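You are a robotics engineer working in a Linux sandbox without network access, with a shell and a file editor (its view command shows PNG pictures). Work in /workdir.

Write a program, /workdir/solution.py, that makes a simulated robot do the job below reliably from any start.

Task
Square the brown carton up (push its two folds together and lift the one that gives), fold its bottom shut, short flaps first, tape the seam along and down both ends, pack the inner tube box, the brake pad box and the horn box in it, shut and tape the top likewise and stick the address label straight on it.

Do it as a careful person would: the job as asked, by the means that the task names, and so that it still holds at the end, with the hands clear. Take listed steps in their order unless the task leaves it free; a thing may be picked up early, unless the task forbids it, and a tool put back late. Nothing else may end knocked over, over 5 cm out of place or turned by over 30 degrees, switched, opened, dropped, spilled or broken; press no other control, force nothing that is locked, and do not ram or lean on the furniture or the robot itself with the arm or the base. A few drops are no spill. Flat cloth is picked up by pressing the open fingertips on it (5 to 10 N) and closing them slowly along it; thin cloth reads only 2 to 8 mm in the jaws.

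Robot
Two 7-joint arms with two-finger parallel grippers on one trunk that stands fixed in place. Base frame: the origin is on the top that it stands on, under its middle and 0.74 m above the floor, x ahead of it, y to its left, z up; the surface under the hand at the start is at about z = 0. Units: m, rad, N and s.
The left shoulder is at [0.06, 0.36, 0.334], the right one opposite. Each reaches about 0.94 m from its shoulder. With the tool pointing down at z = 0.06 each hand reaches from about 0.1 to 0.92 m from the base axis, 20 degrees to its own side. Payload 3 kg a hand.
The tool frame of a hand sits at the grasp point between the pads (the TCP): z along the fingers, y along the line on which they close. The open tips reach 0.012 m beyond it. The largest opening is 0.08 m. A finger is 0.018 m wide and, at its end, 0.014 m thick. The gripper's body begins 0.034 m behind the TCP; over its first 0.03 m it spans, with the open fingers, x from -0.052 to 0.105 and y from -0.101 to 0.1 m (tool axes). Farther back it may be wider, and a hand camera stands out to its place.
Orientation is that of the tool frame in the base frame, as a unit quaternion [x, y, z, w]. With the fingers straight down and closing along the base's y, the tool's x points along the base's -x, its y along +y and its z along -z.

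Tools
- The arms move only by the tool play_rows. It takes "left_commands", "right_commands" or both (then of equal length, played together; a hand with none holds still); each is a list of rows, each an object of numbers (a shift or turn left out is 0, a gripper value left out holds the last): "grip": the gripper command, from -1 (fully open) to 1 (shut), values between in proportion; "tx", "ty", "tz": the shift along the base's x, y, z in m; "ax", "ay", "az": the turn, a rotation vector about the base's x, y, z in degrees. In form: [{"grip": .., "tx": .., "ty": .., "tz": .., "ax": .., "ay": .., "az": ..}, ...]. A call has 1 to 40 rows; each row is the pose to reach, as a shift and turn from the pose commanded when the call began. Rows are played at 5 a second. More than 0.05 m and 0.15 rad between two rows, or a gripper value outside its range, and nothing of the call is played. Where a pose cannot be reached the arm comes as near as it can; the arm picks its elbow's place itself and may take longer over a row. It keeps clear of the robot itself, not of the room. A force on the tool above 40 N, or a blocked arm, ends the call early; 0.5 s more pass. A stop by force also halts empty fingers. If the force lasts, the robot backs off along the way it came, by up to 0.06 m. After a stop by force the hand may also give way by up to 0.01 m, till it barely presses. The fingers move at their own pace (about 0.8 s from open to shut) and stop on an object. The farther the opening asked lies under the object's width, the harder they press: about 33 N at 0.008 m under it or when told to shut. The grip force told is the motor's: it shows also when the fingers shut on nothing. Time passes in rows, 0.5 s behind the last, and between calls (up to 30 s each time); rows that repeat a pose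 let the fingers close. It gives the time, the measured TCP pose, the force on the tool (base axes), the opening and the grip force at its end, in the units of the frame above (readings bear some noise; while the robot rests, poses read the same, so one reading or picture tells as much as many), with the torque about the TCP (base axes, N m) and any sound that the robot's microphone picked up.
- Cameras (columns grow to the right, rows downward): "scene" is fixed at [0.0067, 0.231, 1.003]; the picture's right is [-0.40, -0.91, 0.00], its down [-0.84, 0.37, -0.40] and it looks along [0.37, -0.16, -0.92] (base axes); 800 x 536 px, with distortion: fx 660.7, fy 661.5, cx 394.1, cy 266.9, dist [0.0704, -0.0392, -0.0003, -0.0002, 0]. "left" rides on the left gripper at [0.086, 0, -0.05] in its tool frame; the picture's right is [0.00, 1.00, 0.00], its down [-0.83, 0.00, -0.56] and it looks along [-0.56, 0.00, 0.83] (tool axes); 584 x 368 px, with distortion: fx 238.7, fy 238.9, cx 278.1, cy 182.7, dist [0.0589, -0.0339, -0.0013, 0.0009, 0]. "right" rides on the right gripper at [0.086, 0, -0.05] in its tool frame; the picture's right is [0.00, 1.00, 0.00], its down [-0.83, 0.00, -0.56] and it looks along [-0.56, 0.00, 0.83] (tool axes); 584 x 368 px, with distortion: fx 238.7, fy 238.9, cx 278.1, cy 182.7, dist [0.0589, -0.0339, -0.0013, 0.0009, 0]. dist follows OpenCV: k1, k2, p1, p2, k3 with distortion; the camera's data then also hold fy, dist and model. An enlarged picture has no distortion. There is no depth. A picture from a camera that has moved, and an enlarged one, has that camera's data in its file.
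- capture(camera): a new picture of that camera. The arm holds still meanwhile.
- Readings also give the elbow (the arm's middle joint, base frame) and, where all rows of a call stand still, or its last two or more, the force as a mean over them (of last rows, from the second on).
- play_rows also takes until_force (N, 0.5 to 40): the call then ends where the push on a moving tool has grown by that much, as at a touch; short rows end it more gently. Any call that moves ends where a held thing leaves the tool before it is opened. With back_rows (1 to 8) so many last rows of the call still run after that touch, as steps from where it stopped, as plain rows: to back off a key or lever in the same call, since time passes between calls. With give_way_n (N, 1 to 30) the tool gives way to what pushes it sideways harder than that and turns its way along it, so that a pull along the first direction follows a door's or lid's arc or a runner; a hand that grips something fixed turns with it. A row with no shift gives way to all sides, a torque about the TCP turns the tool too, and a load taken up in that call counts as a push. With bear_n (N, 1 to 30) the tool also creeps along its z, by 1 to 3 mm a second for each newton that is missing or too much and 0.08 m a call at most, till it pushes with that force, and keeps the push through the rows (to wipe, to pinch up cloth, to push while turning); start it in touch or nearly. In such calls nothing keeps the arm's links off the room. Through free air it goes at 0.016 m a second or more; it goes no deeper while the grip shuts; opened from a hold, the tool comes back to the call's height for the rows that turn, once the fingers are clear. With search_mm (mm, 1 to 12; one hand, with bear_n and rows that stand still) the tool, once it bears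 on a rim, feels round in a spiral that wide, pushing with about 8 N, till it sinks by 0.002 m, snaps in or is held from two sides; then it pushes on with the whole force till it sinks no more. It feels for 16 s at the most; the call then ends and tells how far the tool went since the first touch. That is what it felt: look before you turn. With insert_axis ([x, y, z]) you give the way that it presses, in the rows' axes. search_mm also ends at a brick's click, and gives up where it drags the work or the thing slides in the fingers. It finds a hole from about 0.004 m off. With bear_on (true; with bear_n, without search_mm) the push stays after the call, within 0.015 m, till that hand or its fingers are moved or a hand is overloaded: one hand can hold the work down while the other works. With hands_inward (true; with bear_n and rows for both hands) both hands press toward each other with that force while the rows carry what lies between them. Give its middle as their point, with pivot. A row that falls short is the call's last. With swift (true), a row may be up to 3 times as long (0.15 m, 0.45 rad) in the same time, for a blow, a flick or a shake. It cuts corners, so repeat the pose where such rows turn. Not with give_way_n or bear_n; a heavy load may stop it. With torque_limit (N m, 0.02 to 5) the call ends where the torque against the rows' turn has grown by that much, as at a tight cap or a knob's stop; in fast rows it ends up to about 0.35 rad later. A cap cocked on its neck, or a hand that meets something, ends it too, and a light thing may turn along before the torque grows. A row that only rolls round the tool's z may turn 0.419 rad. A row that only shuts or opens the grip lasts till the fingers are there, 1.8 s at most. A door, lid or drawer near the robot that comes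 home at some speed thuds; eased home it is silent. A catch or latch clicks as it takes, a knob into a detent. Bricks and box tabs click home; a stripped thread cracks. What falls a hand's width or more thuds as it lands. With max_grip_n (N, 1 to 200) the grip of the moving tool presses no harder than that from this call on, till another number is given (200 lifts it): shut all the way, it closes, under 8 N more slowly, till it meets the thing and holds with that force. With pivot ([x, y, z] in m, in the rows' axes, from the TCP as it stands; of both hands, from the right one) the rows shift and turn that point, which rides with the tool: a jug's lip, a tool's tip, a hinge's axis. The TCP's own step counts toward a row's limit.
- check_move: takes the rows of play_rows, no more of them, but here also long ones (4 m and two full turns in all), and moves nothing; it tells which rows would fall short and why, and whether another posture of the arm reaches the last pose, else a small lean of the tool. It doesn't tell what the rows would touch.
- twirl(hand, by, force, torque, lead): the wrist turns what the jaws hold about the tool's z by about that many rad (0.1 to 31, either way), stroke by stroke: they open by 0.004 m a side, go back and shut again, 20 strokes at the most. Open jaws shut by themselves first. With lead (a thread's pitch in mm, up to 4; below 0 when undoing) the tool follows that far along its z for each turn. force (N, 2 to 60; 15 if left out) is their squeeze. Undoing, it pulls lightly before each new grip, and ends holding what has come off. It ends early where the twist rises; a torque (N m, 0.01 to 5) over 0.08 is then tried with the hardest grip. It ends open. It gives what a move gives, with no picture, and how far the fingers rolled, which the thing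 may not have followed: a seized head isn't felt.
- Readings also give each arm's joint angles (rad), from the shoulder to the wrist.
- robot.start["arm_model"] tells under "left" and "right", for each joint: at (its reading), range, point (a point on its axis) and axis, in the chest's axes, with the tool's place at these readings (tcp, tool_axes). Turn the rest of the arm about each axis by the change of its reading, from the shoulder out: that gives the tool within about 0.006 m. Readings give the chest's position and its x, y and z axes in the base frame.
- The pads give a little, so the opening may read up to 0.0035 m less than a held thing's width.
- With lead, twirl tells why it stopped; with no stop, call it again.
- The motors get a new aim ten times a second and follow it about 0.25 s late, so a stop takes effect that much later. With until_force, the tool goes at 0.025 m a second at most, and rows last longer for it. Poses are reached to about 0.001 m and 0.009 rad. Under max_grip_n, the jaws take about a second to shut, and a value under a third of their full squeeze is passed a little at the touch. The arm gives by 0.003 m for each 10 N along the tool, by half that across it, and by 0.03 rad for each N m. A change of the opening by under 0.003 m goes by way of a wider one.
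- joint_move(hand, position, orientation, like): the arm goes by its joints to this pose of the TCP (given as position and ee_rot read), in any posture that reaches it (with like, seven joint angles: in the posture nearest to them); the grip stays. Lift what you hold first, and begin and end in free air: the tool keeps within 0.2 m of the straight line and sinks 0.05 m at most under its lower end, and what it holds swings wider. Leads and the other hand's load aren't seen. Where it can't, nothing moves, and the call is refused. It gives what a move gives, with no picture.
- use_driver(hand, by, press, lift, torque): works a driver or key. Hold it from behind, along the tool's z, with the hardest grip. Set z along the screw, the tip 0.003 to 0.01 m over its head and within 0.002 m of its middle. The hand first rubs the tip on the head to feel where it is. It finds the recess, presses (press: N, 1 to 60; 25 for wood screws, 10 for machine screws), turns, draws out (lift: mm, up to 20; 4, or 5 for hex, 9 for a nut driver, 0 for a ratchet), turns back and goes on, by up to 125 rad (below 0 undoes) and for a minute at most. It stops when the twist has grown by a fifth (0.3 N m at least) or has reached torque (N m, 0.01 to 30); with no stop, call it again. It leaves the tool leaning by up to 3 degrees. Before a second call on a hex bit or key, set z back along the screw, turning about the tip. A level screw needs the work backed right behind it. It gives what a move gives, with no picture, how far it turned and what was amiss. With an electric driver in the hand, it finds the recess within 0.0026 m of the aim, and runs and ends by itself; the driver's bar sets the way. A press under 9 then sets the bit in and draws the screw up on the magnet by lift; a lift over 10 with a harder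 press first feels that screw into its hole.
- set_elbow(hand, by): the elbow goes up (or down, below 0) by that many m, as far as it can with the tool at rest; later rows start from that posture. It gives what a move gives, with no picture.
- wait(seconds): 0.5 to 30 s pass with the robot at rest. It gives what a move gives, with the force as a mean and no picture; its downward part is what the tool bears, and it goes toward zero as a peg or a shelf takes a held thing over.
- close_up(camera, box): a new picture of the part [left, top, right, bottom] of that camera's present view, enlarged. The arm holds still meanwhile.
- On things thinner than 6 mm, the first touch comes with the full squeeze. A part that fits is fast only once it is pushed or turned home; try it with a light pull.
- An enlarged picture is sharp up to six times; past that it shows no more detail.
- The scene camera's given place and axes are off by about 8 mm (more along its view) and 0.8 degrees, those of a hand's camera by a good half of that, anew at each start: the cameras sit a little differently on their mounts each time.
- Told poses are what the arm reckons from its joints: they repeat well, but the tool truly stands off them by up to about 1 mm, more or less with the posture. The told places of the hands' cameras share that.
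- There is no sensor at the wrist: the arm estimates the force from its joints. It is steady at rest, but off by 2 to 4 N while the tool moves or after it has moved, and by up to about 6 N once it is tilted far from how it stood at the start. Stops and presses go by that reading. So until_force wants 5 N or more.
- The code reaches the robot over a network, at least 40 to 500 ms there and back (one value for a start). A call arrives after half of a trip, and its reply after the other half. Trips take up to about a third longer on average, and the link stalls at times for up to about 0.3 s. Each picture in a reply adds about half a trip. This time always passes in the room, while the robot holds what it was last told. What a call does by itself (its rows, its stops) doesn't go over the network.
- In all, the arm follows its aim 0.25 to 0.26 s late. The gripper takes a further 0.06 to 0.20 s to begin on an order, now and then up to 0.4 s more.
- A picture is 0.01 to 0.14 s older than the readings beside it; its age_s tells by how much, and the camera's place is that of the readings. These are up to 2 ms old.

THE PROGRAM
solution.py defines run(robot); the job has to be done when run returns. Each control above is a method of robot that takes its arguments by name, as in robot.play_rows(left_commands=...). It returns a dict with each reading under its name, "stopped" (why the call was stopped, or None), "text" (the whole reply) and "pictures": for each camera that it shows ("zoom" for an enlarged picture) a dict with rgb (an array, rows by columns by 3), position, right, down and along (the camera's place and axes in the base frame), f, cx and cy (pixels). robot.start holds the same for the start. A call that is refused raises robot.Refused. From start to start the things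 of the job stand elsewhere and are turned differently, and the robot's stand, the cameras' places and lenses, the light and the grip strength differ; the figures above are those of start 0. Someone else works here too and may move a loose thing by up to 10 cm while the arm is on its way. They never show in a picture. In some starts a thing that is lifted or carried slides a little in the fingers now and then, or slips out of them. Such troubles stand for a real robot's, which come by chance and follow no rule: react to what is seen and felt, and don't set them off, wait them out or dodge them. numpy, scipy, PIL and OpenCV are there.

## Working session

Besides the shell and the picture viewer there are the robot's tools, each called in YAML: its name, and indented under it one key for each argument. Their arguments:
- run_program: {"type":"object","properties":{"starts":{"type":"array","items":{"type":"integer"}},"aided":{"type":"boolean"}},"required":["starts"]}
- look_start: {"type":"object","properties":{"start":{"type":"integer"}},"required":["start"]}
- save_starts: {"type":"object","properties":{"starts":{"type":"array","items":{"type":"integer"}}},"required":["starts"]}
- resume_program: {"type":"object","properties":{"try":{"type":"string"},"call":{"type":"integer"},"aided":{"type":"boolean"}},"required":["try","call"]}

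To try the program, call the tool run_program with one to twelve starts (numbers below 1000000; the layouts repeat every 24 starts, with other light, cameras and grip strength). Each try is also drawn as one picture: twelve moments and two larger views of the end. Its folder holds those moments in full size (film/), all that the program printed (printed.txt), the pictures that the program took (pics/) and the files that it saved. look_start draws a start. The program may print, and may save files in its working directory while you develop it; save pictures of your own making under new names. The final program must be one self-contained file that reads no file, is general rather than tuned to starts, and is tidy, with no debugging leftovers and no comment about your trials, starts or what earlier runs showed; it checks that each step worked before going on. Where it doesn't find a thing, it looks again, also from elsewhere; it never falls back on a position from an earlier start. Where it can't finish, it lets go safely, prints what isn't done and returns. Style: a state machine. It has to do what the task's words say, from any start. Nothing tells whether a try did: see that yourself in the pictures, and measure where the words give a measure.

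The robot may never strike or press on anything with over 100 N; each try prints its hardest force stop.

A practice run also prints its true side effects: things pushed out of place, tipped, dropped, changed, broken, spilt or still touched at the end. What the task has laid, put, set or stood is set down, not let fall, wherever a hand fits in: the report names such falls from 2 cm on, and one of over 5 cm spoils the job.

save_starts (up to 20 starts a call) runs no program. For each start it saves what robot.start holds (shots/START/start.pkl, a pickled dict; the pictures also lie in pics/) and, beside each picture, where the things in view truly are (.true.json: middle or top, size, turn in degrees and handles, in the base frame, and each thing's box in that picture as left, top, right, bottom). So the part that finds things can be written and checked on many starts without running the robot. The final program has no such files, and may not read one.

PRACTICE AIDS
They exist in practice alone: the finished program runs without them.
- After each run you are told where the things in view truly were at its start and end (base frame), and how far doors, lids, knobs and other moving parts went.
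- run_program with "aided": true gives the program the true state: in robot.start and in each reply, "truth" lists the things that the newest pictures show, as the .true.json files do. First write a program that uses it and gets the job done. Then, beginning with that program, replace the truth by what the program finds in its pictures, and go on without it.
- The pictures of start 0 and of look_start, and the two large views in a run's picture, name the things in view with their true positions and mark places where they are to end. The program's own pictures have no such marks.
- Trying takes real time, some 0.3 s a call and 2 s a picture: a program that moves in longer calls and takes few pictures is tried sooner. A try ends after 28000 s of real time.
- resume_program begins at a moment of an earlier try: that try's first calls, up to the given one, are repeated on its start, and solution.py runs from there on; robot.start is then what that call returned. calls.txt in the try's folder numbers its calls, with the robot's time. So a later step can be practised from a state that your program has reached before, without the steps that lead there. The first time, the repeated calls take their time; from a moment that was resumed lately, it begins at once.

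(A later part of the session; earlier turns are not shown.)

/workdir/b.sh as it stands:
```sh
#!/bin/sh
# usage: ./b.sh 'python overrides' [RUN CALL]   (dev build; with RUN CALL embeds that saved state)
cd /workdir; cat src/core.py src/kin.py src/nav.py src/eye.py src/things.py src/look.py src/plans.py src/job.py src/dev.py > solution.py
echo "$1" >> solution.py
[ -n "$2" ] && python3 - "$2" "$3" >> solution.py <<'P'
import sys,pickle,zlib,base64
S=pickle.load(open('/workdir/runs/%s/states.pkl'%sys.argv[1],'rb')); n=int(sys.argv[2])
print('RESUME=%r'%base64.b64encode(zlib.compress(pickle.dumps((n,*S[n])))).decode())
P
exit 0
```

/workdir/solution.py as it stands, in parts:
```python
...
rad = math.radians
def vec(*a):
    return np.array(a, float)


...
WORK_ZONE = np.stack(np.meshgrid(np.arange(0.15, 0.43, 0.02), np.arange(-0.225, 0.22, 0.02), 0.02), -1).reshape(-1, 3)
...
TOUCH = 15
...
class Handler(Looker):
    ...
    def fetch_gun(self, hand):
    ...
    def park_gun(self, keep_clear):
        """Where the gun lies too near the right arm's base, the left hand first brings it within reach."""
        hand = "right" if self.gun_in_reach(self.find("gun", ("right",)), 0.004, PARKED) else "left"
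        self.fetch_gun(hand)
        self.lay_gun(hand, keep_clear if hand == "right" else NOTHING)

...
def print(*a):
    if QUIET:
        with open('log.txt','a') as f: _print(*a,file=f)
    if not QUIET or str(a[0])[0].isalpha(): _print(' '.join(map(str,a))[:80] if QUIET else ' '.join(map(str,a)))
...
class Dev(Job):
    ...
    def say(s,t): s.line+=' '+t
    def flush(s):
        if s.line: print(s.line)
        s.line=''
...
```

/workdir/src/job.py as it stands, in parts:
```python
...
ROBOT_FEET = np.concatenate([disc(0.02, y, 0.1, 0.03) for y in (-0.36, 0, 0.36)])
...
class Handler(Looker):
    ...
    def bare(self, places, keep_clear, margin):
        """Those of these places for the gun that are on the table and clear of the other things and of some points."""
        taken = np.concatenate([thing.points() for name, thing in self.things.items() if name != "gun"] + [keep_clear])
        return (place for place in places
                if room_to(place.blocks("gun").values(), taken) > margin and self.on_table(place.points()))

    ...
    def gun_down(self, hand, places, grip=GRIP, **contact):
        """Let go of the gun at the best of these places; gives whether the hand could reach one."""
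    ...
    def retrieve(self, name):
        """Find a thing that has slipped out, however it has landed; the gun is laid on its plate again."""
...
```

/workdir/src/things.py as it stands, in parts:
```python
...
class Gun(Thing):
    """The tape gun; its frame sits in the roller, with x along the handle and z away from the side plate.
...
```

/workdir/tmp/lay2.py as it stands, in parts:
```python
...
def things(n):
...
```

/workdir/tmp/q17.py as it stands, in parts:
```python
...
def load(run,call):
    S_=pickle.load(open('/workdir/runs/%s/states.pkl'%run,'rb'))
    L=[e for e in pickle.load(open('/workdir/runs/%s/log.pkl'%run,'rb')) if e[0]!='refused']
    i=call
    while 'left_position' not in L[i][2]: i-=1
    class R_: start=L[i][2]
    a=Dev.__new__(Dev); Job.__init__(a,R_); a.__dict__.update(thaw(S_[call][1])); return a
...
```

```bash
cd /workdir && cat > dev/g1.py <<'E'

def _exp(self):
    k=int(abs(self.things['leaflet'].p[1])*1e3)
    mode=min(MODES,key=lambda m:abs(m[0]-self.things['leaflet'].p[1]))[1]; self.say('mode %s'%mode)
    def truth():
        q=self.robot.T['red tape gun']; self.say('true%s y%s t%s'%(np.array(q['centre'])*1e3,q['yaw'],q['tilt'])); g=self.things['gun']; self.say('est r%d/%.0f'%(g.rolled,g.raised)); self.flush()
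    self.find('gun',('right',)); self.fetch_gun('right')
    st={'C':[(-80,25),(-80,35)],'D':[(-80,25),(-80,35)],'A':[(82,22),(82,30)],'B':[(-88,50)]}[mode]
    for spot in (vec(.36,-.38,0),vec(.36,-.46,0),vec(.36,-.3,0),vec(.4,-.54,0)):
        places=[Gun(spot,p.yaw,*s) for p in self.bare([Gun(spot,rad(y)) for y in range(0,360,30)],ROBOT_FEET,.03) for s in st]
        if self.gun_down('right',places,until_force=TOUCH): break
    else: raise RuntimeError('no place')
    if mode=='D':
        global tipped
        keep=tipped; tipped=lambda gun,place:[Gun(place.middle,place.yaw,-135,r) for r in (0,10,20)]
        tg=self.tip_gun
        def once(hand):
            global tipped
            tg(hand); tipped=keep
        self.tip_gun=once
    f=self.find
    def find(*a,**k):
        try: return f(*a,**k)
        finally: truth()
    self.find=find
    self.retrieve('gun')
    self.park_gun(WORK_ZONE); self.find('gun')
    return 'done'
Dev.make_room=_exp
E
python3 - <<'E'
import json,glob
out=[]
for n,m in ((0,'C'),(3,'A'),(9,'D'),(12,'B')):
    for f in glob.glob('/workdir/shots/%d/pics/*scene*.true.json'%n):
        T=json.load(open(f)); T=T if isinstance(T,list) else T.get('things',T)
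        out.append(([t for t in T if 'leaflet' in t['name']][0]['centre'][1],m))
print(out); open('/workdir/tmp/modes.py','w').write('MODES=%r\n'%out)
E
./b.sh 'ONCE=True'; cat dev/g1.py tmp/modes.py >> solution.py
```

```text
[(-0.042, 'C'), (-0.172, 'A'), (-0.046, 'D'), (-0.075, 'B')]
```

```bash
cd /workdir; ls; cat b.sh; cat mk.sh; cat dev/g1.py; cat tmp/modes.py; wc -l src/*.py
```

```text
__pycache__
b.sh
build.sh
dev
mk.sh
pics
runs
shots
solution.py
src
src_0700
start0
tmp
#!/bin/sh
# usage: ./b.sh 'python overrides' [RUN CALL]   (dev build; with RUN CALL embeds that saved state)
cd /workdir; cat src/core.py src/kin.py src/nav.py src/eye.py src/things.py src/look.py src/plans.py src/job.py src/dev.py > solution.py
echo "$1" >> solution.py
[ -n "$2" ] && python3 - "$2" "$3" >> solution.py <<'P'
import sys,pickle,zlib,base64
S=pickle.load(open('/workdir/runs/%s/states.pkl'%sys.argv[1],'rb')); n=int(sys.argv[2])
print('RESUME=%r'%base64.b64encode(zlib.compress(pickle.dumps((n,*S[n])))).decode())
P
exit 0
#!/bin/sh
# usage: ./mk.sh files...  -> solution.py
cd /workdir && cat "$@" > solution.py

def _exp(self):
    k=int(abs(self.things['leaflet'].p[1])*1e3)
    mode=min(MODES,key=lambda m:abs(m[0]-self.things['leaflet'].p[1]))[1]; self.say('mode %s'%mode)
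    def truth():
        q=self.robot.T['red tape gun']; self.say('true%s y%s t%s'%(np.array(q['centre'])*1e3,q['yaw'],q['tilt'])); g=self.things['gun']; self.say('est r%d/%.0f'%(g.rolled,g.raised)); self.flush()
    self.find('gun',('right',)); self.fetch_gun('right')
    st={'C':[(-80,25),(-80,35)],'D':[(-80,25),(-80,35)],'A':[(82,22),(82,30)],'B':[(-88,50)]}[mode]
    for spot in (vec(.36,-.38,0),vec(.36,-.46,0),vec(.36,-.3,0),vec(.4,-.54,0)):
        places=[Gun(spot,p.yaw,*s) for p in self.bare([Gun(spot,rad(y)) for y in range(0,360,30)],ROBOT_FEET,.03) for s in st]
        if self.gun_down('right',places,until_force=TOUCH): break
    else: raise RuntimeError('no place')
    if mode=='D':
        global tipped
        keep=tipped; tipped=lambda gun,place:[Gun(place.middle,place.yaw,-135,r) for r in (0,10,20)]
        tg=self.tip_gun
        def once(hand):
            global tipped
            tg(hand); tipped=keep
        self.tip_gun=once
    f=self.find
    def find(*a,**k):
        try: return f(*a,**k)
        finally: truth()
    self.find=find
    self.retrieve('gun')
    self.park_gun(WORK_ZONE); self.find('gun')
    return 'done'
Dev.make_room=_exp
MODES=[(-0.042, 'C'), (-0.172, 'A'), (-0.046, 'D'), (-0.075, 'B')]
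   158 src/core.py
   156 src/dev.py
    32 src/devbase.py
   280 src/eye.py
   670 src/job.py
   236 src/kin.py
   207 src/look.py
   245 src/nav.py
   356 src/plans.py
   174 src/things.py
  2514 total
```

```bash
cd /workdir; cat src/job.py
```

```text
SPOT = vec(0.274, 0, 0)
WORK_ZONE = np.stack(np.meshgrid(np.arange(0.15, 0.43, 0.02), np.arange(-0.225, 0.22, 0.02), 0.02), -1).reshape(-1, 3)
NOTHING = np.zeros((0, 3))
ROBOT_FEET = np.concatenate([disc(0.02, y, 0.1, 0.03) for y in (-0.36, 0, 0.36)])
# The angles that the flaps are bent to, and those at which they come to rest.
SPREAD = {"long": (106, -53), "short": (120, -62)}
OVERFOLD = ((132, 68), (122, 59))
# The seconds for which a fold is held, so that its crease sets.
CREASING = 5
# The roller's press, which alone keeps the carton from following the tape while the left hand changes its hold.
ROLLER_PRESS = 16
# The push at which open fingers stop on their way down round a thing.
TOUCH = 15
# The legs of a drag; it meets the thing slowly.
DRAGGING = (2, 0.025), (3, 0.003), (5, 0.008), (6, 0.025)
# The state to go back to when one has failed, if not the same.
RETRY = {"square": "make_room", "tape": "fold_long", "check_tape": "fold_long"}
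MOST_STEPS, MOST_FAILURES = 90, 5


def room_to(blocks, points):
    return min(block.distance(points).min() for block in blocks)


def hand_points(plan):
    finger = np.concatenate([FINGER_SKIN, FINGER_SKIN @ MIRROR, HAND_SKIN])
    return np.concatenate([pose.p + finger @ pose.R.T for path in plan.values() for pose in path])


class Handler(Looker):
    """The ways of handling things that several steps share."""

    def __init__(self, robot):
        super().__init__(robot)
        self.held, self.holding = {}, {}
        self.gun_home = self.handle_seen = None

    def begin(self, name, options, need=0.0, **limits):
        """Go to the start of the best plan for work on a thing, and make sure that the thing is still there."""
        plan = self.approach(options, need, **limits)
        self.confirm(name, list(plan))
        return plan

    def begin_on_carton(self, options, whole=False, **limits):
        instead = {"carton": self.carton.body() if whole else None}
        return self.begin("carton", options, -0.005, touching=("carton",), instead=instead, **limits)

    def follow(self, plan, *legs):
        """Play a plan in legs: the waypoint that each ends before, the length of its steps, the seconds to stay."""
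        first = 1
        for last, step, *stay in legs:
            paths = {h: path[first:last] for h, path in plan.items() if path[first:last]}
            self.go(**paths, step=step, spin=min(0.13, 7 * step), hold=1)
            if stay:
                self.wait(*stay)
            first = last

    def expect(self, carton, *others):
        """Look whether the carton is now as expected, or like one of the others."""
        self.note("carton", carton)
        return self.find("carton", others=others)

    def centre(self, spot=SPOT, within=0.012):
        """Shift the carton to the spot, square to the robot, if it is not there."""
        carton, goal = self.carton, self.carton.aligned(spot)
        if (np.abs([*(carton.p - goal.p)[:2], carton.yaw - goal.yaw]) > within * vec(1, 2, 6)).any():
            awkward = self.choose(shift_plans(carton, goal), ("carton",), {"carton": None}, 0.006)[0] < 0.005
            plan = self.begin_on_carton(shift_plans(carton, goal, awkward), tries=64, enough=0.015 if awkward else 0.025)
            self.follow(plan, (2, 0.02), (3, 0.006), (-1, 0.008), (None, 0.03))
            self.expect(goal, carton)

    def crowds(self, name):
        return room_to(self.things[name].blocks(name).values(), WORK_ZONE) < 0.004

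    def grasp(self, hand, name, load, widths):
        self.grip(hand, SHUT)
        if not widths[0] < self.width(hand) < widths[1]:
            self.grip(hand, OPEN)
            raise Trouble("the fingers missed the " + name)
        thing, pose = self.things[name], self.aim[hand]
        self.held[hand], self.load[hand] = name, load
        self.holding[hand] = Pose((pose.p - thing.p) @ thing.R, thing.R.T @ pose.R)
        self.forget(name)

    def holds(self, hand):
        if self.width(hand) < 0.008:
            raise Trouble("the %s has slipped out" % self.held[hand])

    def release(self, hand, grip):
        self.holds(hand)
        self.grip(hand, grip)
        self.load[hand] = []
        del self.held[hand]

    def pick_box(self, name, grasps, hands=HANDS):
        """Pick a box up; gives the hand."""
        thing = self.things[name]
        (hand, path), = self.begin(name, pick_plans(thing, grasps, hands), touching=(name,), tries=250, enough=0.015).items()
        self.go(**{hand: path[1:]}, step=0.015, hold=1, until_force=TOUCH)
        self.grasp(hand, name, BOX_LOAD, (0.024, 0.076))
        self.go(**{hand: [pose.moved(0) for pose in path[1::-1]]}, step=0.02)
        self.holds(hand)
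        return hand

    def packable(self, name, thing, margin):
        """Whether a box that stands like this can be picked up when its turn comes, with the open carton at the spot."""
        instead = dict.fromkeys(list(PACKING)[:list(PACKING).index(name) + 1])
        if self.carton.end == 0:
            flaps = {kind: rest for kind, (_, rest) in SPREAD.items()}
            instead["carton"] = Carton(SPOT + 0.015 * Y, UPRIGHT).folded(**flaps).block()
        plans = pick_plans(thing, [(0, PACKING[name][3], 0)])
        return self.choose(plans, instead=instead, enough=margin + 0.001)[0] > margin

    def free_places(self, name, keep_clear, spacing):
        """Places on the bare table for a box, the nearest first."""
        box = self.things[name]
        grid = np.stack(np.meshgrid(np.arange(0.12, 0.67, 0.025), np.arange(-0.7, 0.72, 0.025), box.p[2]), -1).reshape(-1, 3)
        for hand in HANDS:
            grid = grid[np.linalg.norm((grid - SHOULDER[hand])[:, :2], axis=1) > 0.25]
        for block in self.gun_home.blocks("gun").values():
            grid = grid[np.min([block.distance(grid + d * Y) for d in (0, 0.06, 0.12, 0.18)], 0) > 0.09]
        others = [block for key, block in self.blocks.items() if key not in ("leaflet", "carton")]
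        for p in sorted(grid[self.blocks["leaflet"].distance(grid) > 0.13], key=lambda p: np.linalg.norm(p - box.p)):
            for yaw in (0, 90, 45, 135):
                place = box.placed(p, turn(Z, rad(yaw)))
                points = place.points()
                if place.block().distance(keep_clear).min() > 0.02 and room_to(others, points) > spacing and self.on_table(points):
                    yield place

    def set_box_down(self, hand, keep_clear):
        """Set the held box on a free place from which it can be packed; failing that, within the other hand's reach."""
        name, hold = self.held[hand], self.holding[hand]
        for clear, spacing, suits in ((keep_clear, 0.045, lambda place: self.packable(name, place, 0.018)),
                                      (keep_clear, 0.025, lambda place: self.packable(name, place, 0.012)),
                                      (keep_clear, 0.025, lambda place: self.packable(name, place, 0.007)),
                                      (self.carton.points(), 0.045, lambda place: self.ease(place, (other(hand),), 12) > 0.014)):
            for place in self.free_places(name, clear, spacing):
                poses = [hold.on(place.p + 0.001 * Z, turn(Z, end) @ place.R) for end in (0, math.pi)]
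                room, plan, tracks = self.choose([{hand: lifted(hand, pose)[::-1] + [pose]} for pose in poses], enough=0.016)
                if room > 0.015 and suits(place):
                    self.enter(plan, tracks)
                    self.move(**{hand: plan[hand][1:]}, step=0.012, hold=1)
                    self.release(hand, OPEN)
                    self.note(name, place)
                    return self.go(**{hand: plan[hand][1::-1]}, step=0.02)
        raise Trouble("there is no free place for the " + name)

    def ease(self, box, hands, tries=60):
        """The room that these hands have to pick a box up."""
        own = {name: None for name in BOXES if self.things[name] is box}
        return self.choose(pick_plans(box, any_grasps(box), hands), instead=own, enough=0.015, tries=tries)[0]

    def draw_out(self, name):
        """Slide a box by its top to where a grasp fits, away from the nearer arm's base."""
        box = self.things[name]
        out = min((box.p - shoulder for shoulder in SHOULDER.values()), key=np.linalg.norm)
        self.forget(name)
        goals = [box.placed(box.p + far * heading(way), box.R) for far in (0.04, 0.07, 0.1) for way in range(0, 360, 30)
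                 if heading(way) @ out > -0.02]
        goals = [goal for goal in goals if self.on_table(goal.points())
                 and room_to(self.blocks.values(), np.linspace(box.points(), goal.points(), 4)) > 0.008]
        goal = max([box] + goals, key=lambda goal: self.ease(goal, HANDS, 40))
        self.note(name, box)
        if goal is not box:
            spots = [vec(along * box.size[0], 0, box.p[2] - 0.002) for along in (0, 0.28, -0.28)]
            plans = drag_plans(box, goal, spots, SHUT, (0, 20, -20, 40, -30))
            self.follow(self.begin(name, plans, touching=(name,), tries=len(plans), enough=0.015), *DRAGGING)
            self.note(name, goal)
        return self.find(name, ("left",))

    def move_box(self, names, keep_clear):
        """Move the one of these boxes that is the easiest to get at."""
        name = max(names, key=lambda name: self.ease(self.things[name], HANDS))
        box = self.find(name, ("left",))
        if self.ease(box, HANDS, 250) < 0.011:
            box = self.draw_out(name)
        hands = HANDS[:1] if self.ease(box, HANDS[:1], 24) > 0.014 else HANDS
        self.set_box_down(self.pick_box(name, any_grasps(box), hands), keep_clear)

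    def gun_in_reach(self, gun, margin, idle=HOLDING):
        """Whether the right hand can pick the gun up from there while the left one holds the carton."""
        instead = {**gun.blocks("gun"), "carton": None}
        return self.choose([{"right": gun_path(gun)}], gun.solids, instead, margin + 0.001, idle=idle)[0] > margin

    def fetch_gun(self, hand):
        gun = self.things["gun"]
        path = self.begin("gun", [{hand: gun_path(gun)}], -0.005, touching=gun.solids)[hand]
        self.go(**{hand: path[1]}, step=0.02, hold=1, until_force=TOUCH)
        self.grasp(hand, "gun", gun_load(), (0.012, 0.028))
        self.handle_seen = self.handle_width(hand)
        self.go(**{hand: path[2]}, step=0.01)
        self.go(**{hand: path[3:]}, step=0.02)
        return self.gun_grip(hand)

    def gun_grip(self, hand):
        """The hand's pose on the held gun, whose head may sink between the pads; the load follows it."""
        self.holds(hand)
        grown = 1 - self.handle_seen / max(self.handle_width(hand), 0.001)
        if grown < -0.3:
            raise Trouble("the gun has turned in the fingers")
        sunk = np.interp(grown, (-0.3, 0, 0.38, 0.56, 0.76), (-16, 0, 20.5, 26.3, 33))
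        grip = Pose(GRIP.p, turn(Y, -rad(sunk)) @ GRIP.R)
        self.load[hand] = gun_load(grip)
        return grip

    def bare(self, places, keep_clear, margin):
        """Those of these places for the gun that are on the table and clear of the other things and of some points."""
        taken = np.concatenate([thing.points() for name, thing in self.things.items() if name != "gun"] + [keep_clear])
        return (place for place in places
                if room_to(place.blocks("gun").values(), taken) > margin and self.on_table(place.points()))

    def gun_places(self, keep_clear):
        """Free places for the gun, those nearest to its first place first."""
        shifts = itertools.product(np.arange(-0.024, 0.13, 0.012), np.arange(0.024, -0.25, -0.012))
        places = (self.gun_home.varied((*shift, 0)) for shift in sorted(shifts, key=np.linalg.norm))
        return self.bare(places, keep_clear, 0.012)

    def astray(self, gun):
        """How far the gun is from its own place; a turn counts too."""
        home = self.gun_home
        return max(np.linalg.norm(gun.middle - home.middle), 0.1 * np.linalg.norm(rotvec(gun.R @ home.R.T)))

    def home_places(self):
        return list(itertools.takewhile(lambda place: self.astray(place) < 0.035, self.gun_places(NOTHING)))

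    def lay_gun(self, hand, keep_clear=None):
        """Lay the gun down in its own place; failing that, or with points to keep clear, where it is easy to pick up."""
        idle = PARKED if keep_clear is None or hand == "left" else HOLDING
        easy = (place for place in self.gun_places(NOTHING if keep_clear is None else keep_clear)
                if self.gun_in_reach(place, 0.014, idle))
        for group in (self.home_places() if keep_clear is None else [], easy, easy, easy):
            if self.gun_down(hand, list(itertools.islice(group, 25))):
                return
        raise Trouble("there is no free place for the gun")

    def gun_down(self, hand, places, grip=GRIP, **contact):
        """Let go of the gun at the best of these places; gives whether the hand could reach one."""
        plans = gun_down_plans(hand, places, grip)
        room, plan, tracks = self.choose(plans, enough=0.012, tries=25)
        if room > 0.004:
            self.enter(plan, tracks)
            self.follow(plan, (3, 0.015))
            self.move(**{hand: plan[hand][3]}, step=0.006, hold=1, **contact)
            self.release(hand, OPEN)
            self.note("gun", places[plans.index(plan)])
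            self.go(**{hand: plan[hand][4]})
        return room > 0.004

    def tip_gun(self, hand):
        """Set a gun that had fallen over down, as near as there is room, so that it tips toward its plate."""
        gun = self.things["gun"]
        spots = [vec(x, y, 0) for x in (0.25, 0.32, 0.39, 0.46) for y in np.arange(-0.65, 0.66, 0.05)]
        for spot in sorted(spots, key=lambda spot: np.linalg.norm(spot - gun.middle)):
            places = self.bare([Gun(spot, rad(yaw)) for yaw in range(0, 360, 30)], ROBOT_FEET, 0.04)
            places = [place for place in places if self.gun_hands(place, 0.01)]
            if self.gun_down(hand, [way for place in places for way in tipped(gun, place)], self.holding[hand],
                             until_force=TOUCH):
                return
        raise Trouble("there is no free place for the gun")

    def retrieve(self, name):
        """Find a thing that has slipped out, however it has landed; the gun is laid on its plate again."""
        for _ in range(4):
            thing = self.find(name, others=self.things[name].mishaps())
            if name != "gun" or not thing.rolled:
                return
            (hand, path), = self.begin(name, fallen_gun_plans(thing), touching=Gun.solids, tries=24, enough=0.012).items()
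            self.go(**{hand: path[1]}, step=0.02, hold=1, until_force=TOUCH)
            self.grasp(hand, name, [], (0.012, 0.036))
            self.load[hand] = gun_load(self.holding[hand])
            self.go(**{hand: path[2:]}, step=0.012)
            self.tip_gun(hand)
        raise Trouble("the gun does not come to lie on its plate")
< truncated lines 276-370 >
...name in blocking if name in BOXES]
        if boxes:
            self.move_box(boxes, keep_clear)
        elif blocking:
            self.park_gun(keep_clear)
        elif place is not self.carton:
            spots = [vec(along, across, 0.0058 - place.p[2]) for along in (0, 0.07, -0.07) for across in (0, 0.07)]
            self.follow(self.begin_on_carton(drag_plans(self.carton, place, spots, OPEN), tries=200), *DRAGGING)
            if np.linalg.norm(self.expect(place, self.carton).p - place.p) > 0.015:
                raise Trouble("the flat carton did not follow the fingers")
            return "square"
        return "make_room" if blocking else "square"

    def square(self):
        carton = self.carton
        others = [block for name, block in self.blocks.items() if name != "carton"]
        options = sorted(square_plans(carton), key=lambda o: o[0] + 0.5 * abs(carton.p[1] + 0.08 - o[1]))
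        options = [option for option in options if room_to(others, overfolded(carton, option[1]).points()) > 0.002]
        plan = self.begin_on_carton([plan for _, _, plan in options], enough=0.015)
        shift = next(shift for _, shift, option in options if option is plan)
        self.follow(plan, (2, 0.03), (3, 0.01), (4, 0.003))
        if min(self.force("left") @ -carton.along, self.force("right") @ carton.along) < 3 and carton.corner < 10:
            raise Trouble("the fingers missed the folds")
        lifted = len(plan["left"])
        self.follow({h: path[3:] for h, path in plan.items()}, (lifted - 4, 0.006), (lifted - 3, 0.03),
                    (lifted + 1, 0.006, CREASING), (None, 0.015))
        middle = carton.p + (shift - 0.08 * math.cos(rad(carton.corner))) * carton.along
        others = [Carton(middle + 0.08 * math.cos(rad(a)) * carton.along, carton.R, a) for a in (FLAT, 20, 45, 65)]
        if self.expect(Carton(middle, carton.R, 86), *others).corner < 78:
            raise Trouble("the carton did not stay square")
        return "invert"

    def quarter_turn(self, R, places, leans):
        def ways(start):
            return [(goal, plan) for goal in (start.resting(x * X, R) for x in places)
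                    for plan in turn_plans(start, goal, leans)]

        self.make_way(lambda carton: [plan for _, plan in ways(carton)], (0.33, 0.3, SPOT[0]), 0.002)
        start, options = self.carton, ways(self.carton)
        plan = self.begin_on_carton([plan for _, plan in options], tries=20, enough=0.02)
        self.follow(plan, (2, 0.02), (3, 0.006), (4, 0.01), (-6, 0.02), (-2, 0.007), (-1, 0.008), (None, 0.03))
        self.turned(next(goal for goal, option in options if option is plan), start)

    def turned(self, goal, start):
        if abs(self.expect(goal, start).R[2] @ goal.R[2]) < 0.9:
            raise Trouble("the carton did not turn over")

    def invert(self):
        if not self.carton.standing:
            self.quarter_turn(INVERTED, SPOT[:1], (0, 10, 20, -10))
        return "spread_long"

    def spread(self, kind):
        till, rest = SPREAD[kind]
        plan = self.begin_on_carton(spread_plans(self.carton, kind, till), whole=True)
        self.follow(plan, (2, 0.02), (9, 0.005, CREASING), (None, 0.015))
        if self.expect(self.carton.folded(**{kind: rest}), self.carton).pair(kind).max() > rest + 15:
            raise Trouble("the %s flaps did not stay open" % kind)

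    def spread_long(self):
        self.centre()
        self.spread("long")
        return "spread_short" if self.carton.end and self.to_pack else "fold_short"

    def spread_short(self):
        self.centre()
        self.spread("short")
        return "pack"

    def fold_short(self):
        self.centre(within=0.025)
        till, rest = OVERFOLD[self.carton.end]
        plan = self.begin_on_carton(short_plans(self.carton, till), whole=True)
        self.follow(plan, (2, 0.02), (-2, 0.005, CREASING), (None, 0.02))
        if self.expect(self.carton.folded(short=rest), self.carton).pair("short").min() < 40:
            raise Trouble("the short flaps did not stay in")
        return "fold_long"

    def fold_long(self):
        if self.crowds("gun") or not self.gun_in_reach(self.things["gun"], 0.004):
            self.park_gun(WORK_ZONE)
            return "fold_long"
        self.centre()
        self.make_way(lambda carton: [{"right": tape_path(carton)}], (0.262, 0.25))
        carton = self.carton
        limits = dict(touching=("carton",), instead={"carton": carton.body()})
        gun_ways = [self.choose([{"right": path}], Gun.solids, limits["instead"], shared=7, idle=HOLDING)[2]
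                    for path in (gun_path(self.things["gun"]), tape_path(carton))]
        if not all(gun_ways):
            raise Trouble("the gun is out of reach")
        later = {"left": swept("right", np.concatenate([way["right"][:10] for way in gun_ways]), gun_load())}
        near = self.choose(near_plans(carton), later=later, **limits)[2]
        plan = self.begin_on_carton(far_plans(carton), whole=True, later={"right": near and swept("left", near["left"])})
        self.follow(plan, (2, 0.01), (11, 0.004), (None, 0.025))
        self.busy = {"right"}
        plan = self.approach(near_plans(carton), -0.005, later=later, **limits)
        self.follow(plan, (2, 0.02), (-3, 0.004), (-1, 0.01), (None, 0.003))
        self.note("carton", carton.folded(short=90, long=90))
        self.busy = {"left"}
        self.go(right=self.aim["right"].moved(0.08 * Z + 0.04 * X), step=0.02)
        if not self.flaps_shut(("right",), carton.folded(short=90)):
            raise Trouble("the long flaps did not close")
        return "tape"

    def bring_gun(self, grip):
        """Carry the gun to the carton's left end; gives the hand's pose on it as it is there."""
        for _ in range(3):
            self.approach([{"right": tape_path(self.carton, grip)}], -0.015, shared=10, instead={"carton": self.carton.body()})
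            before, grip = grip, self.gun_grip("right")
            if stride(before, grip) < 0.6:
                return grip
        raise Trouble("the gun keeps turning in the fingers")

    def start_tape(self, grip, give):
        """Stick the tape to the left end wall and roll it up and onto the top; corrects the grip by what is felt."""
        legs = tape_legs(self.carton, grip, give)
        self.go(right=legs["come"], step=0.02, hold=3)
        free, self.heard = self.force("right"), ""
        for deeper in np.outer((0, 0.002, 0.004, 0.007, 0.011), self.carton.along):
            self.go(right=legs["stick"][0].moved(deeper), step=0.005, hold=3)
            if "rip" in self.heard:
                break
        else:
            raise Trouble("the tape did not take hold")
        self.go(right=[pose.moved(deeper) for pose in legs["climb"]] + legs["round"], step=0.008)
        for _ in range(6):
            self.go(right=tape_legs(self.carton, grip)["press"], step=0.004, hold=3)
            excess = self.force("right")[2] - free[2] - ROLLER_PRESS
            if abs(excess) < 4:
                return self.go(right=tape_legs(self.carton, grip)["start"], step=0.008)
            grip.p[0] -= excess / 4500
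        raise Trouble("the roller does not bear on the carton")

    def tape(self):
        self.find("gun", ("right",))
        grip = self.bring_gun(self.fetch_gun("right"))
        give = np.interp(self.reply["right_grip_force"], (21, 28, 40), (0.011, 0.007, 0.001))
        self.start_tape(grip, give)
        legs = tape_legs(self.carton, grip, give)
        self.busy = {"right"}
        self.lift("left")
        self.park("left")
        self.go(right=legs["cross"], step=0.01, spin=0.05, hold=2)
        self.hold_carton()
        self.go(right=legs["descend"], step=0.006, spin=0.05, hold=1)
        self.heard = ""
        self.go(right=legs["cut"], step=0.008, spin=0.04, hold=1)
        if "snap" not in self.heard:
            self.go(right=legs["cut again"], step=0.002, spin=0.03, hold=2)
        self.go(right=legs["leave"], step=0.015)
        if "snap" not in self.heard:
            raise Trouble("the tape was not cut")
        self.lift("left")
        self.busy = set()
        self.lay_gun("right", None if self.carton.end else WORK_ZONE)
        return "check_tape"

    def check_tape(self):
        if not self.flaps_shut(HANDS):
            raise Trouble("the flaps have come open")
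        if not all(self.taped(hand) for hand in HANDS):
            raise Trouble("the tape does not cover the seam and both ends")
        return "label" if self.carton.end else "lay_down"

    def lay_down(self):
        if self.carton.standing and not self.carton.end:
            self.centre()
            self.quarter_turn(ON_BACK, (0.29, 0.31), (70, 80, 60))
        return "stand_up"

    def stand_up(self):
        if self.carton.standing:
            return "spread_long" if self.carton.end else "lay_down"
        self.make_way(lambda carton: tip_plans(carton, carton.resting(SPOT, UPRIGHT)), (0.29, 0.262, 0.25))
        start, goal = self.carton, self.carton.resting(SPOT, UPRIGHT)
        self.follow(self.begin_on_carton(tip_plans(start, goal)), (3, 0.015), (-2, 0.01), (None, 0.025))
        self.turned(goal, start)
        return "spread_long"

    def pack(self):
        self.centre(within=0.03)
        name = self.to_pack[0]
        if not self.packable(name, self.find(name, ("left",)), 0.003):
            self.move_box([name], WORK_ZONE)
            return "pack"
        hand = self.pick_box(name, [(0, PACKING[name][3], 0)])
        plan = self.begin("carton", pack_plans(self.carton, name, self.things[name], hand), -0.005, instead={"carton": None})
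        self.follow(plan, (2, 0.025), (3, 0.01))
        self.release(hand, gap(self.width(hand) + 0.01))
        self.go(**{hand: plan[hand][1]}, step=0.01)
        self.go(**{hand: plan[hand][0]})
        self.find("carton")
        if not self.in_carton(name):
            raise Trouble("the %s is not in the carton" % name)
        self.to_pack.pop(0)
        return "pack" if self.to_pack else "fold_short"

    def label(self):
        self.centre(within=0.025)
        label, carton = self.find("label", ("left",)), self.carton
        scooping = dict(touching=label.solids, enough=0.015)
        laying = dict(touching=("carton",), instead={"carton": carton.body()}, enough=0.015)
        hand, face = max(itertools.product(HANDS, (1, -1)), key=lambda way: min(
            self.choose(scoop_plans(label, *way), **scooping)[0], self.choose(lay_plans(carton, *way), **laying)[0]))
        plan = self.begin("label", scoop_plans(label, hand, face), -0.005, **scooping)
        self.follow(plan, (2, 0.02), (8, 0.004), (9, 0.005), (None, 0.02))
        self.load[hand] = [(0, 0, z, 0.04) for z in (0.03, 0.08)]
        plan = self.approach(lay_plans(carton, hand, face), -0.005, **laying)
        self.follow(plan, (5, 0.005), (6, 0.02), (7, 0.003), (10, 0.005), (None, 0.02))
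        self.load[hand] = []
        across = (plan[hand][0].p - carton.p) @ carton.across
        self.stuck = self.find_stuck(LABEL.placed(carton.top(0, across, 0.001), turn(Z, carton.yaw + math.pi / 2)))
        return "press_label"

    def press_label(self):
        label = self.stuck
        plan = self.approach(press_plans(label), -0.005, touching=("carton",))
        self.follow(plan, (2, 0.02), (-1, 0.004), (None, 0.03))
        skew = math.degrees(self.find_stuck(label).yaw - self.find("carton").yaw) - 90
        if abs(skew) > 8:
            print("The label is %.0f degrees off straight." % abs(skew))
        return "put_back"

    def put_back(self):
        """Bring the gun back to its own place, from which the carton may have to give way; it may take both hands."""
        gun = self.find("gun", ("right",))
        if self.astray(gun) < 0.043:
            return "finish"
        self.centre(vec(0.29, max(self.gun_home.at(*GRIP.p)[1] + 0.27, self.carton.p[1]), 0))
        self.forget("gun")
        hand = max(HANDS[::-1], key=lambda h: min(self.choose(gun_down_plans(h, places), enough=0.008, tries=25)[0]
                                                  for places in (self.home_places(), [gun])))
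        self.note("gun", gun)
        self.fetch_gun(hand)
        self.lay_gun(hand)
        if self.astray(self.things["gun"]) > self.astray(gun) - 0.005:
            raise Trouble("the gun does not get back to its place")
        return "put_back"

    def finish(self):
        for hand in HANDS:
            self.park(hand)
        return "done"

    def recover(self):
        """Get the hands clear, look for what they have lost, put down what they hold, and look at the carton anew."""
        for hand in HANDS:
            if hand in self.held and self.width(hand) < 0.008:
                name, pose = self.held.pop(hand), self.pose(hand)
                thing, R = self.things[name], pose.R @ self.holding[hand].R.T
                p = pose.p - R @ self.holding[hand].p
                self.note(name, thing.placed(p, turn(Z, math.atan2(R[1, 0], R[0, 0]))).mishaps()[0])
                self.lost.add(name)
            if hand not in self.held:
                self.load[hand] = []
                self.grip(hand, gap(self.width(hand) + 0.02))
        self.busy = set()
        heights = {h: np.interp(self.aim[h].p[2], (0.1, 0.2, 0.4, 0.5), (0.18, 0.1, 0.09, 0)) for h in HANDS}
        self.move(**{h: self.aim[h].moved(heights[h] * Z) for h in HANDS}, step=0.02)
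        try:
            if self.things:
                block = self.carton.block()
                self.blocks["carton"] = Block(block.p, block.R, block.size + 0.1)
                self.find("carton", [h for h in HANDS if h not in self.held], self.carton.mishaps())
        finally:
            for hand, name in list(self.held.items()):
                if name != "gun":
                    self.set_box_down(hand, WORK_ZONE)
                elif self.things[name].rolled:
                    self.tip_gun(hand)
                else:
                    self.lay_gun(hand, WORK_ZONE)
        for name in list(self.lost):
            self.retrieve(name)
            self.lost.remove(name)

    def step(self, state):
        return getattr(self, state)()

    def run(self, state="survey"):
        failures, shaken = collections.Counter(), False
        for _ in range(MOST_STEPS):
            try:
                if shaken:
                    self.recover()
                failures[state], state, shaken = 0, self.step(state), False
            except (Trouble, self.robot.Refused) as trouble:
                print("%s: %s" % (state, trouble))
                failures[state] += 1
                if failures[state] >= MOST_FAILURES:
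                    break
                state, shaken = RETRY.get(state, state), True
            if state == "done":
                return
        with contextlib.suppress(Trouble, self.robot.Refused):
            self.recover()
        print("Not done: the step %s and those after it." % state)


def run(robot):
    Job(robot).run()
```

```bash
cd /workdir; sed -n 270,375p src/job.py
```

```text
            self.go(**{hand: path[1]}, step=0.02, hold=1, until_force=TOUCH)
            self.grasp(hand, name, [], (0.012, 0.036))
            self.load[hand] = gun_load(self.holding[hand])
            self.go(**{hand: path[2:]}, step=0.012)
            self.tip_gun(hand)
        raise Trouble("the gun does not come to lie on its plate")

    def gun_hands(self, gun, margin):
        """The hands that can pick the gun up from there, the right one first."""
        return [hand for hand in HANDS[::-1]
                if self.choose([{hand: gun_path(gun)}], gun.solids, gun.blocks("gun"), margin + 0.001)[0] > margin]

    def park_gun(self, keep_clear):
        """Where the right hand cannot get at the gun, the left one first brings it within reach."""
        hand = "right" if "right" in self.gun_hands(self.find("gun", ("right",)), 0.004) else "left"
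        self.fetch_gun(hand)
        self.lay_gun(hand, keep_clear if hand == "right" else NOTHING)

    def make_way(self, plans_for, xs, enough=0.01):
        """Shift the carton to one of these distances from the robot if the plans that come next lack room where it is."""
        def room(carton):
            return self.choose(plans_for(carton), ("carton",), {"carton": None}, enough, 20)[0]

        if room(self.carton) < enough:
            best = max((self.carton.aligned(x * X) for x in xs), key=room)
            if room(best) > room(self.carton) + 0.002:
                self.centre(best.p, 0.004)

    def hold_carton(self):
        """The left hand holds the carton down behind the gun."""
        u, plans = self.carton.along, []
        for tilt, camera in itertools.product((0, 15), (u, -u)):
            press = touch(self.carton.top(-0.06), Z, lean(-u, tilt, camera), OPEN)
            plans.append({"left": [raised(press, height) for height in (0.07, 0.01, -0.004)]})
        plan = self.approach(plans, -0.005, instead={"carton": self.carton.body()})
        self.follow(plan, (2, 0.02))
        self.move(left=plan["left"][2], step=0.003, hold=1)

    def flaps_shut(self, hands, *others):
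        """Whether both long flaps are seen to be shut, and not sprung back."""
        shut = self.carton.folded(short=90, long=90)
        self.note("carton", shut)
        sprung = [shut.folded(long=pair) for pair in ((48, 90), (90, 48), (48, 48))]
        return self.find("carton", hands, [*sprung, *others]).pair("long").min() > 75

    def lift(self, hand, height=0.09):
        self.busy.discard(hand)
        return self.move(**{hand: self.aim[hand].moved(height * Z)}, step=0.02)


class Job(Handler):
    """The state machine: each state does one step, checks it and gives the name of the next."""

    def __init__(self, robot):
        super().__init__(robot)
        self.to_pack = list(PACKING)
        self.lost = set()
        self.stuck = None

    def survey(self):
        self.blocks = {"leaflet": solid((0.53, -0.4, 0), (0.75, 0.3, 0.27)), "things": solid((0, -0.6, 0), (0.65, 0.8, 0.1))}
        self.go(**{h: self.aim[h].moved(max(0.01, 0.38 - self.aim[h].p[2]) * Z, OPEN) for h in HANDS})
        self.survey_table()
        self.gun_home = self.things["gun"]
        return "make_room"

    def squaring_places(self):
        """Places for the flat carton, the cheapest first, each with a plan, the points to be clear and what is on them."""
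        carton, movable = self.carton, {"gun": 0.5, **dict.fromkeys(BOXES, 0.12)}
        places = [carton.resting((x, y, 0), LYING) for x in (0.33, 0.315, 0.345, 0.3)
                  for y in np.arange(-0.18, 0.17, 0.015)]
        places += [carton] * bool(0.3 < carton.p[0] < 0.37 and abs(carton.yaw + math.pi / 2) < 0.12)
        crowding = {name for name in movable if self.crowds(name)}
        crowding |= {name for name in BOXES if not self.packable(name, self.things[name], 0.006)}
        crowding |= set() if self.gun_in_reach(self.things["gun"], 0.009) else {"gun"}
        found = []
        for place in places:
            dragged = [stage.points() for stage in carton.between(place, 3)[1:] if place is not carton]
            for cost, shift, plan in square_plans(place):
                points = np.concatenate([hand_points({h: path[2:-2:2] for h, path in plan.items()}),
                                         overfolded(place, shift).points()] + dragged)
                blocking = crowding | {name for name, thing in self.things.items()
                                       if name != "carton" and room_to(thing.blocks(name).values(), points) < 0.007}
                if all(name in movable for name in blocking):
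                    cost += sum(movable[name] for name in blocking) + 0.5 * abs(place.p[1] + 0.08 - shift)
                    cost += (place is not carton) * (0.1 + 0.5 * np.linalg.norm(place.p - carton.p))
                    found.append((cost + abs(place.p[0] - 0.335), place, plan, points, sorted(blocking)))
        return [entry[1:] for entry in sorted(found, key=lambda entry: entry[0])]

    def make_room(self):
        """Move what is in the way, and bring the flat carton to where both folds can be reached."""
        if self.carton.corner > 10:
            return "square"
        for place, plan, points, blocking in self.squaring_places():
            gone = {key: None for name in blocking + ["carton"] for key in self.things[name].blocks(name)}
            keep_clear = np.concatenate([points, WORK_ZONE])
            if self.choose([plan], instead=gone)[0] > 0.008 and ("gun" not in blocking or any(self.gun_places(keep_clear))):
                break
        else:
            raise Trouble("there is no room to square the carton up")
        boxes = [name for name in blocking if name in BOXES]
        if boxes:
            self.move_box(boxes, keep_clear)
        elif blocking:
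            self.park_gun(keep_clear)
        elif place is not self.carton:
```

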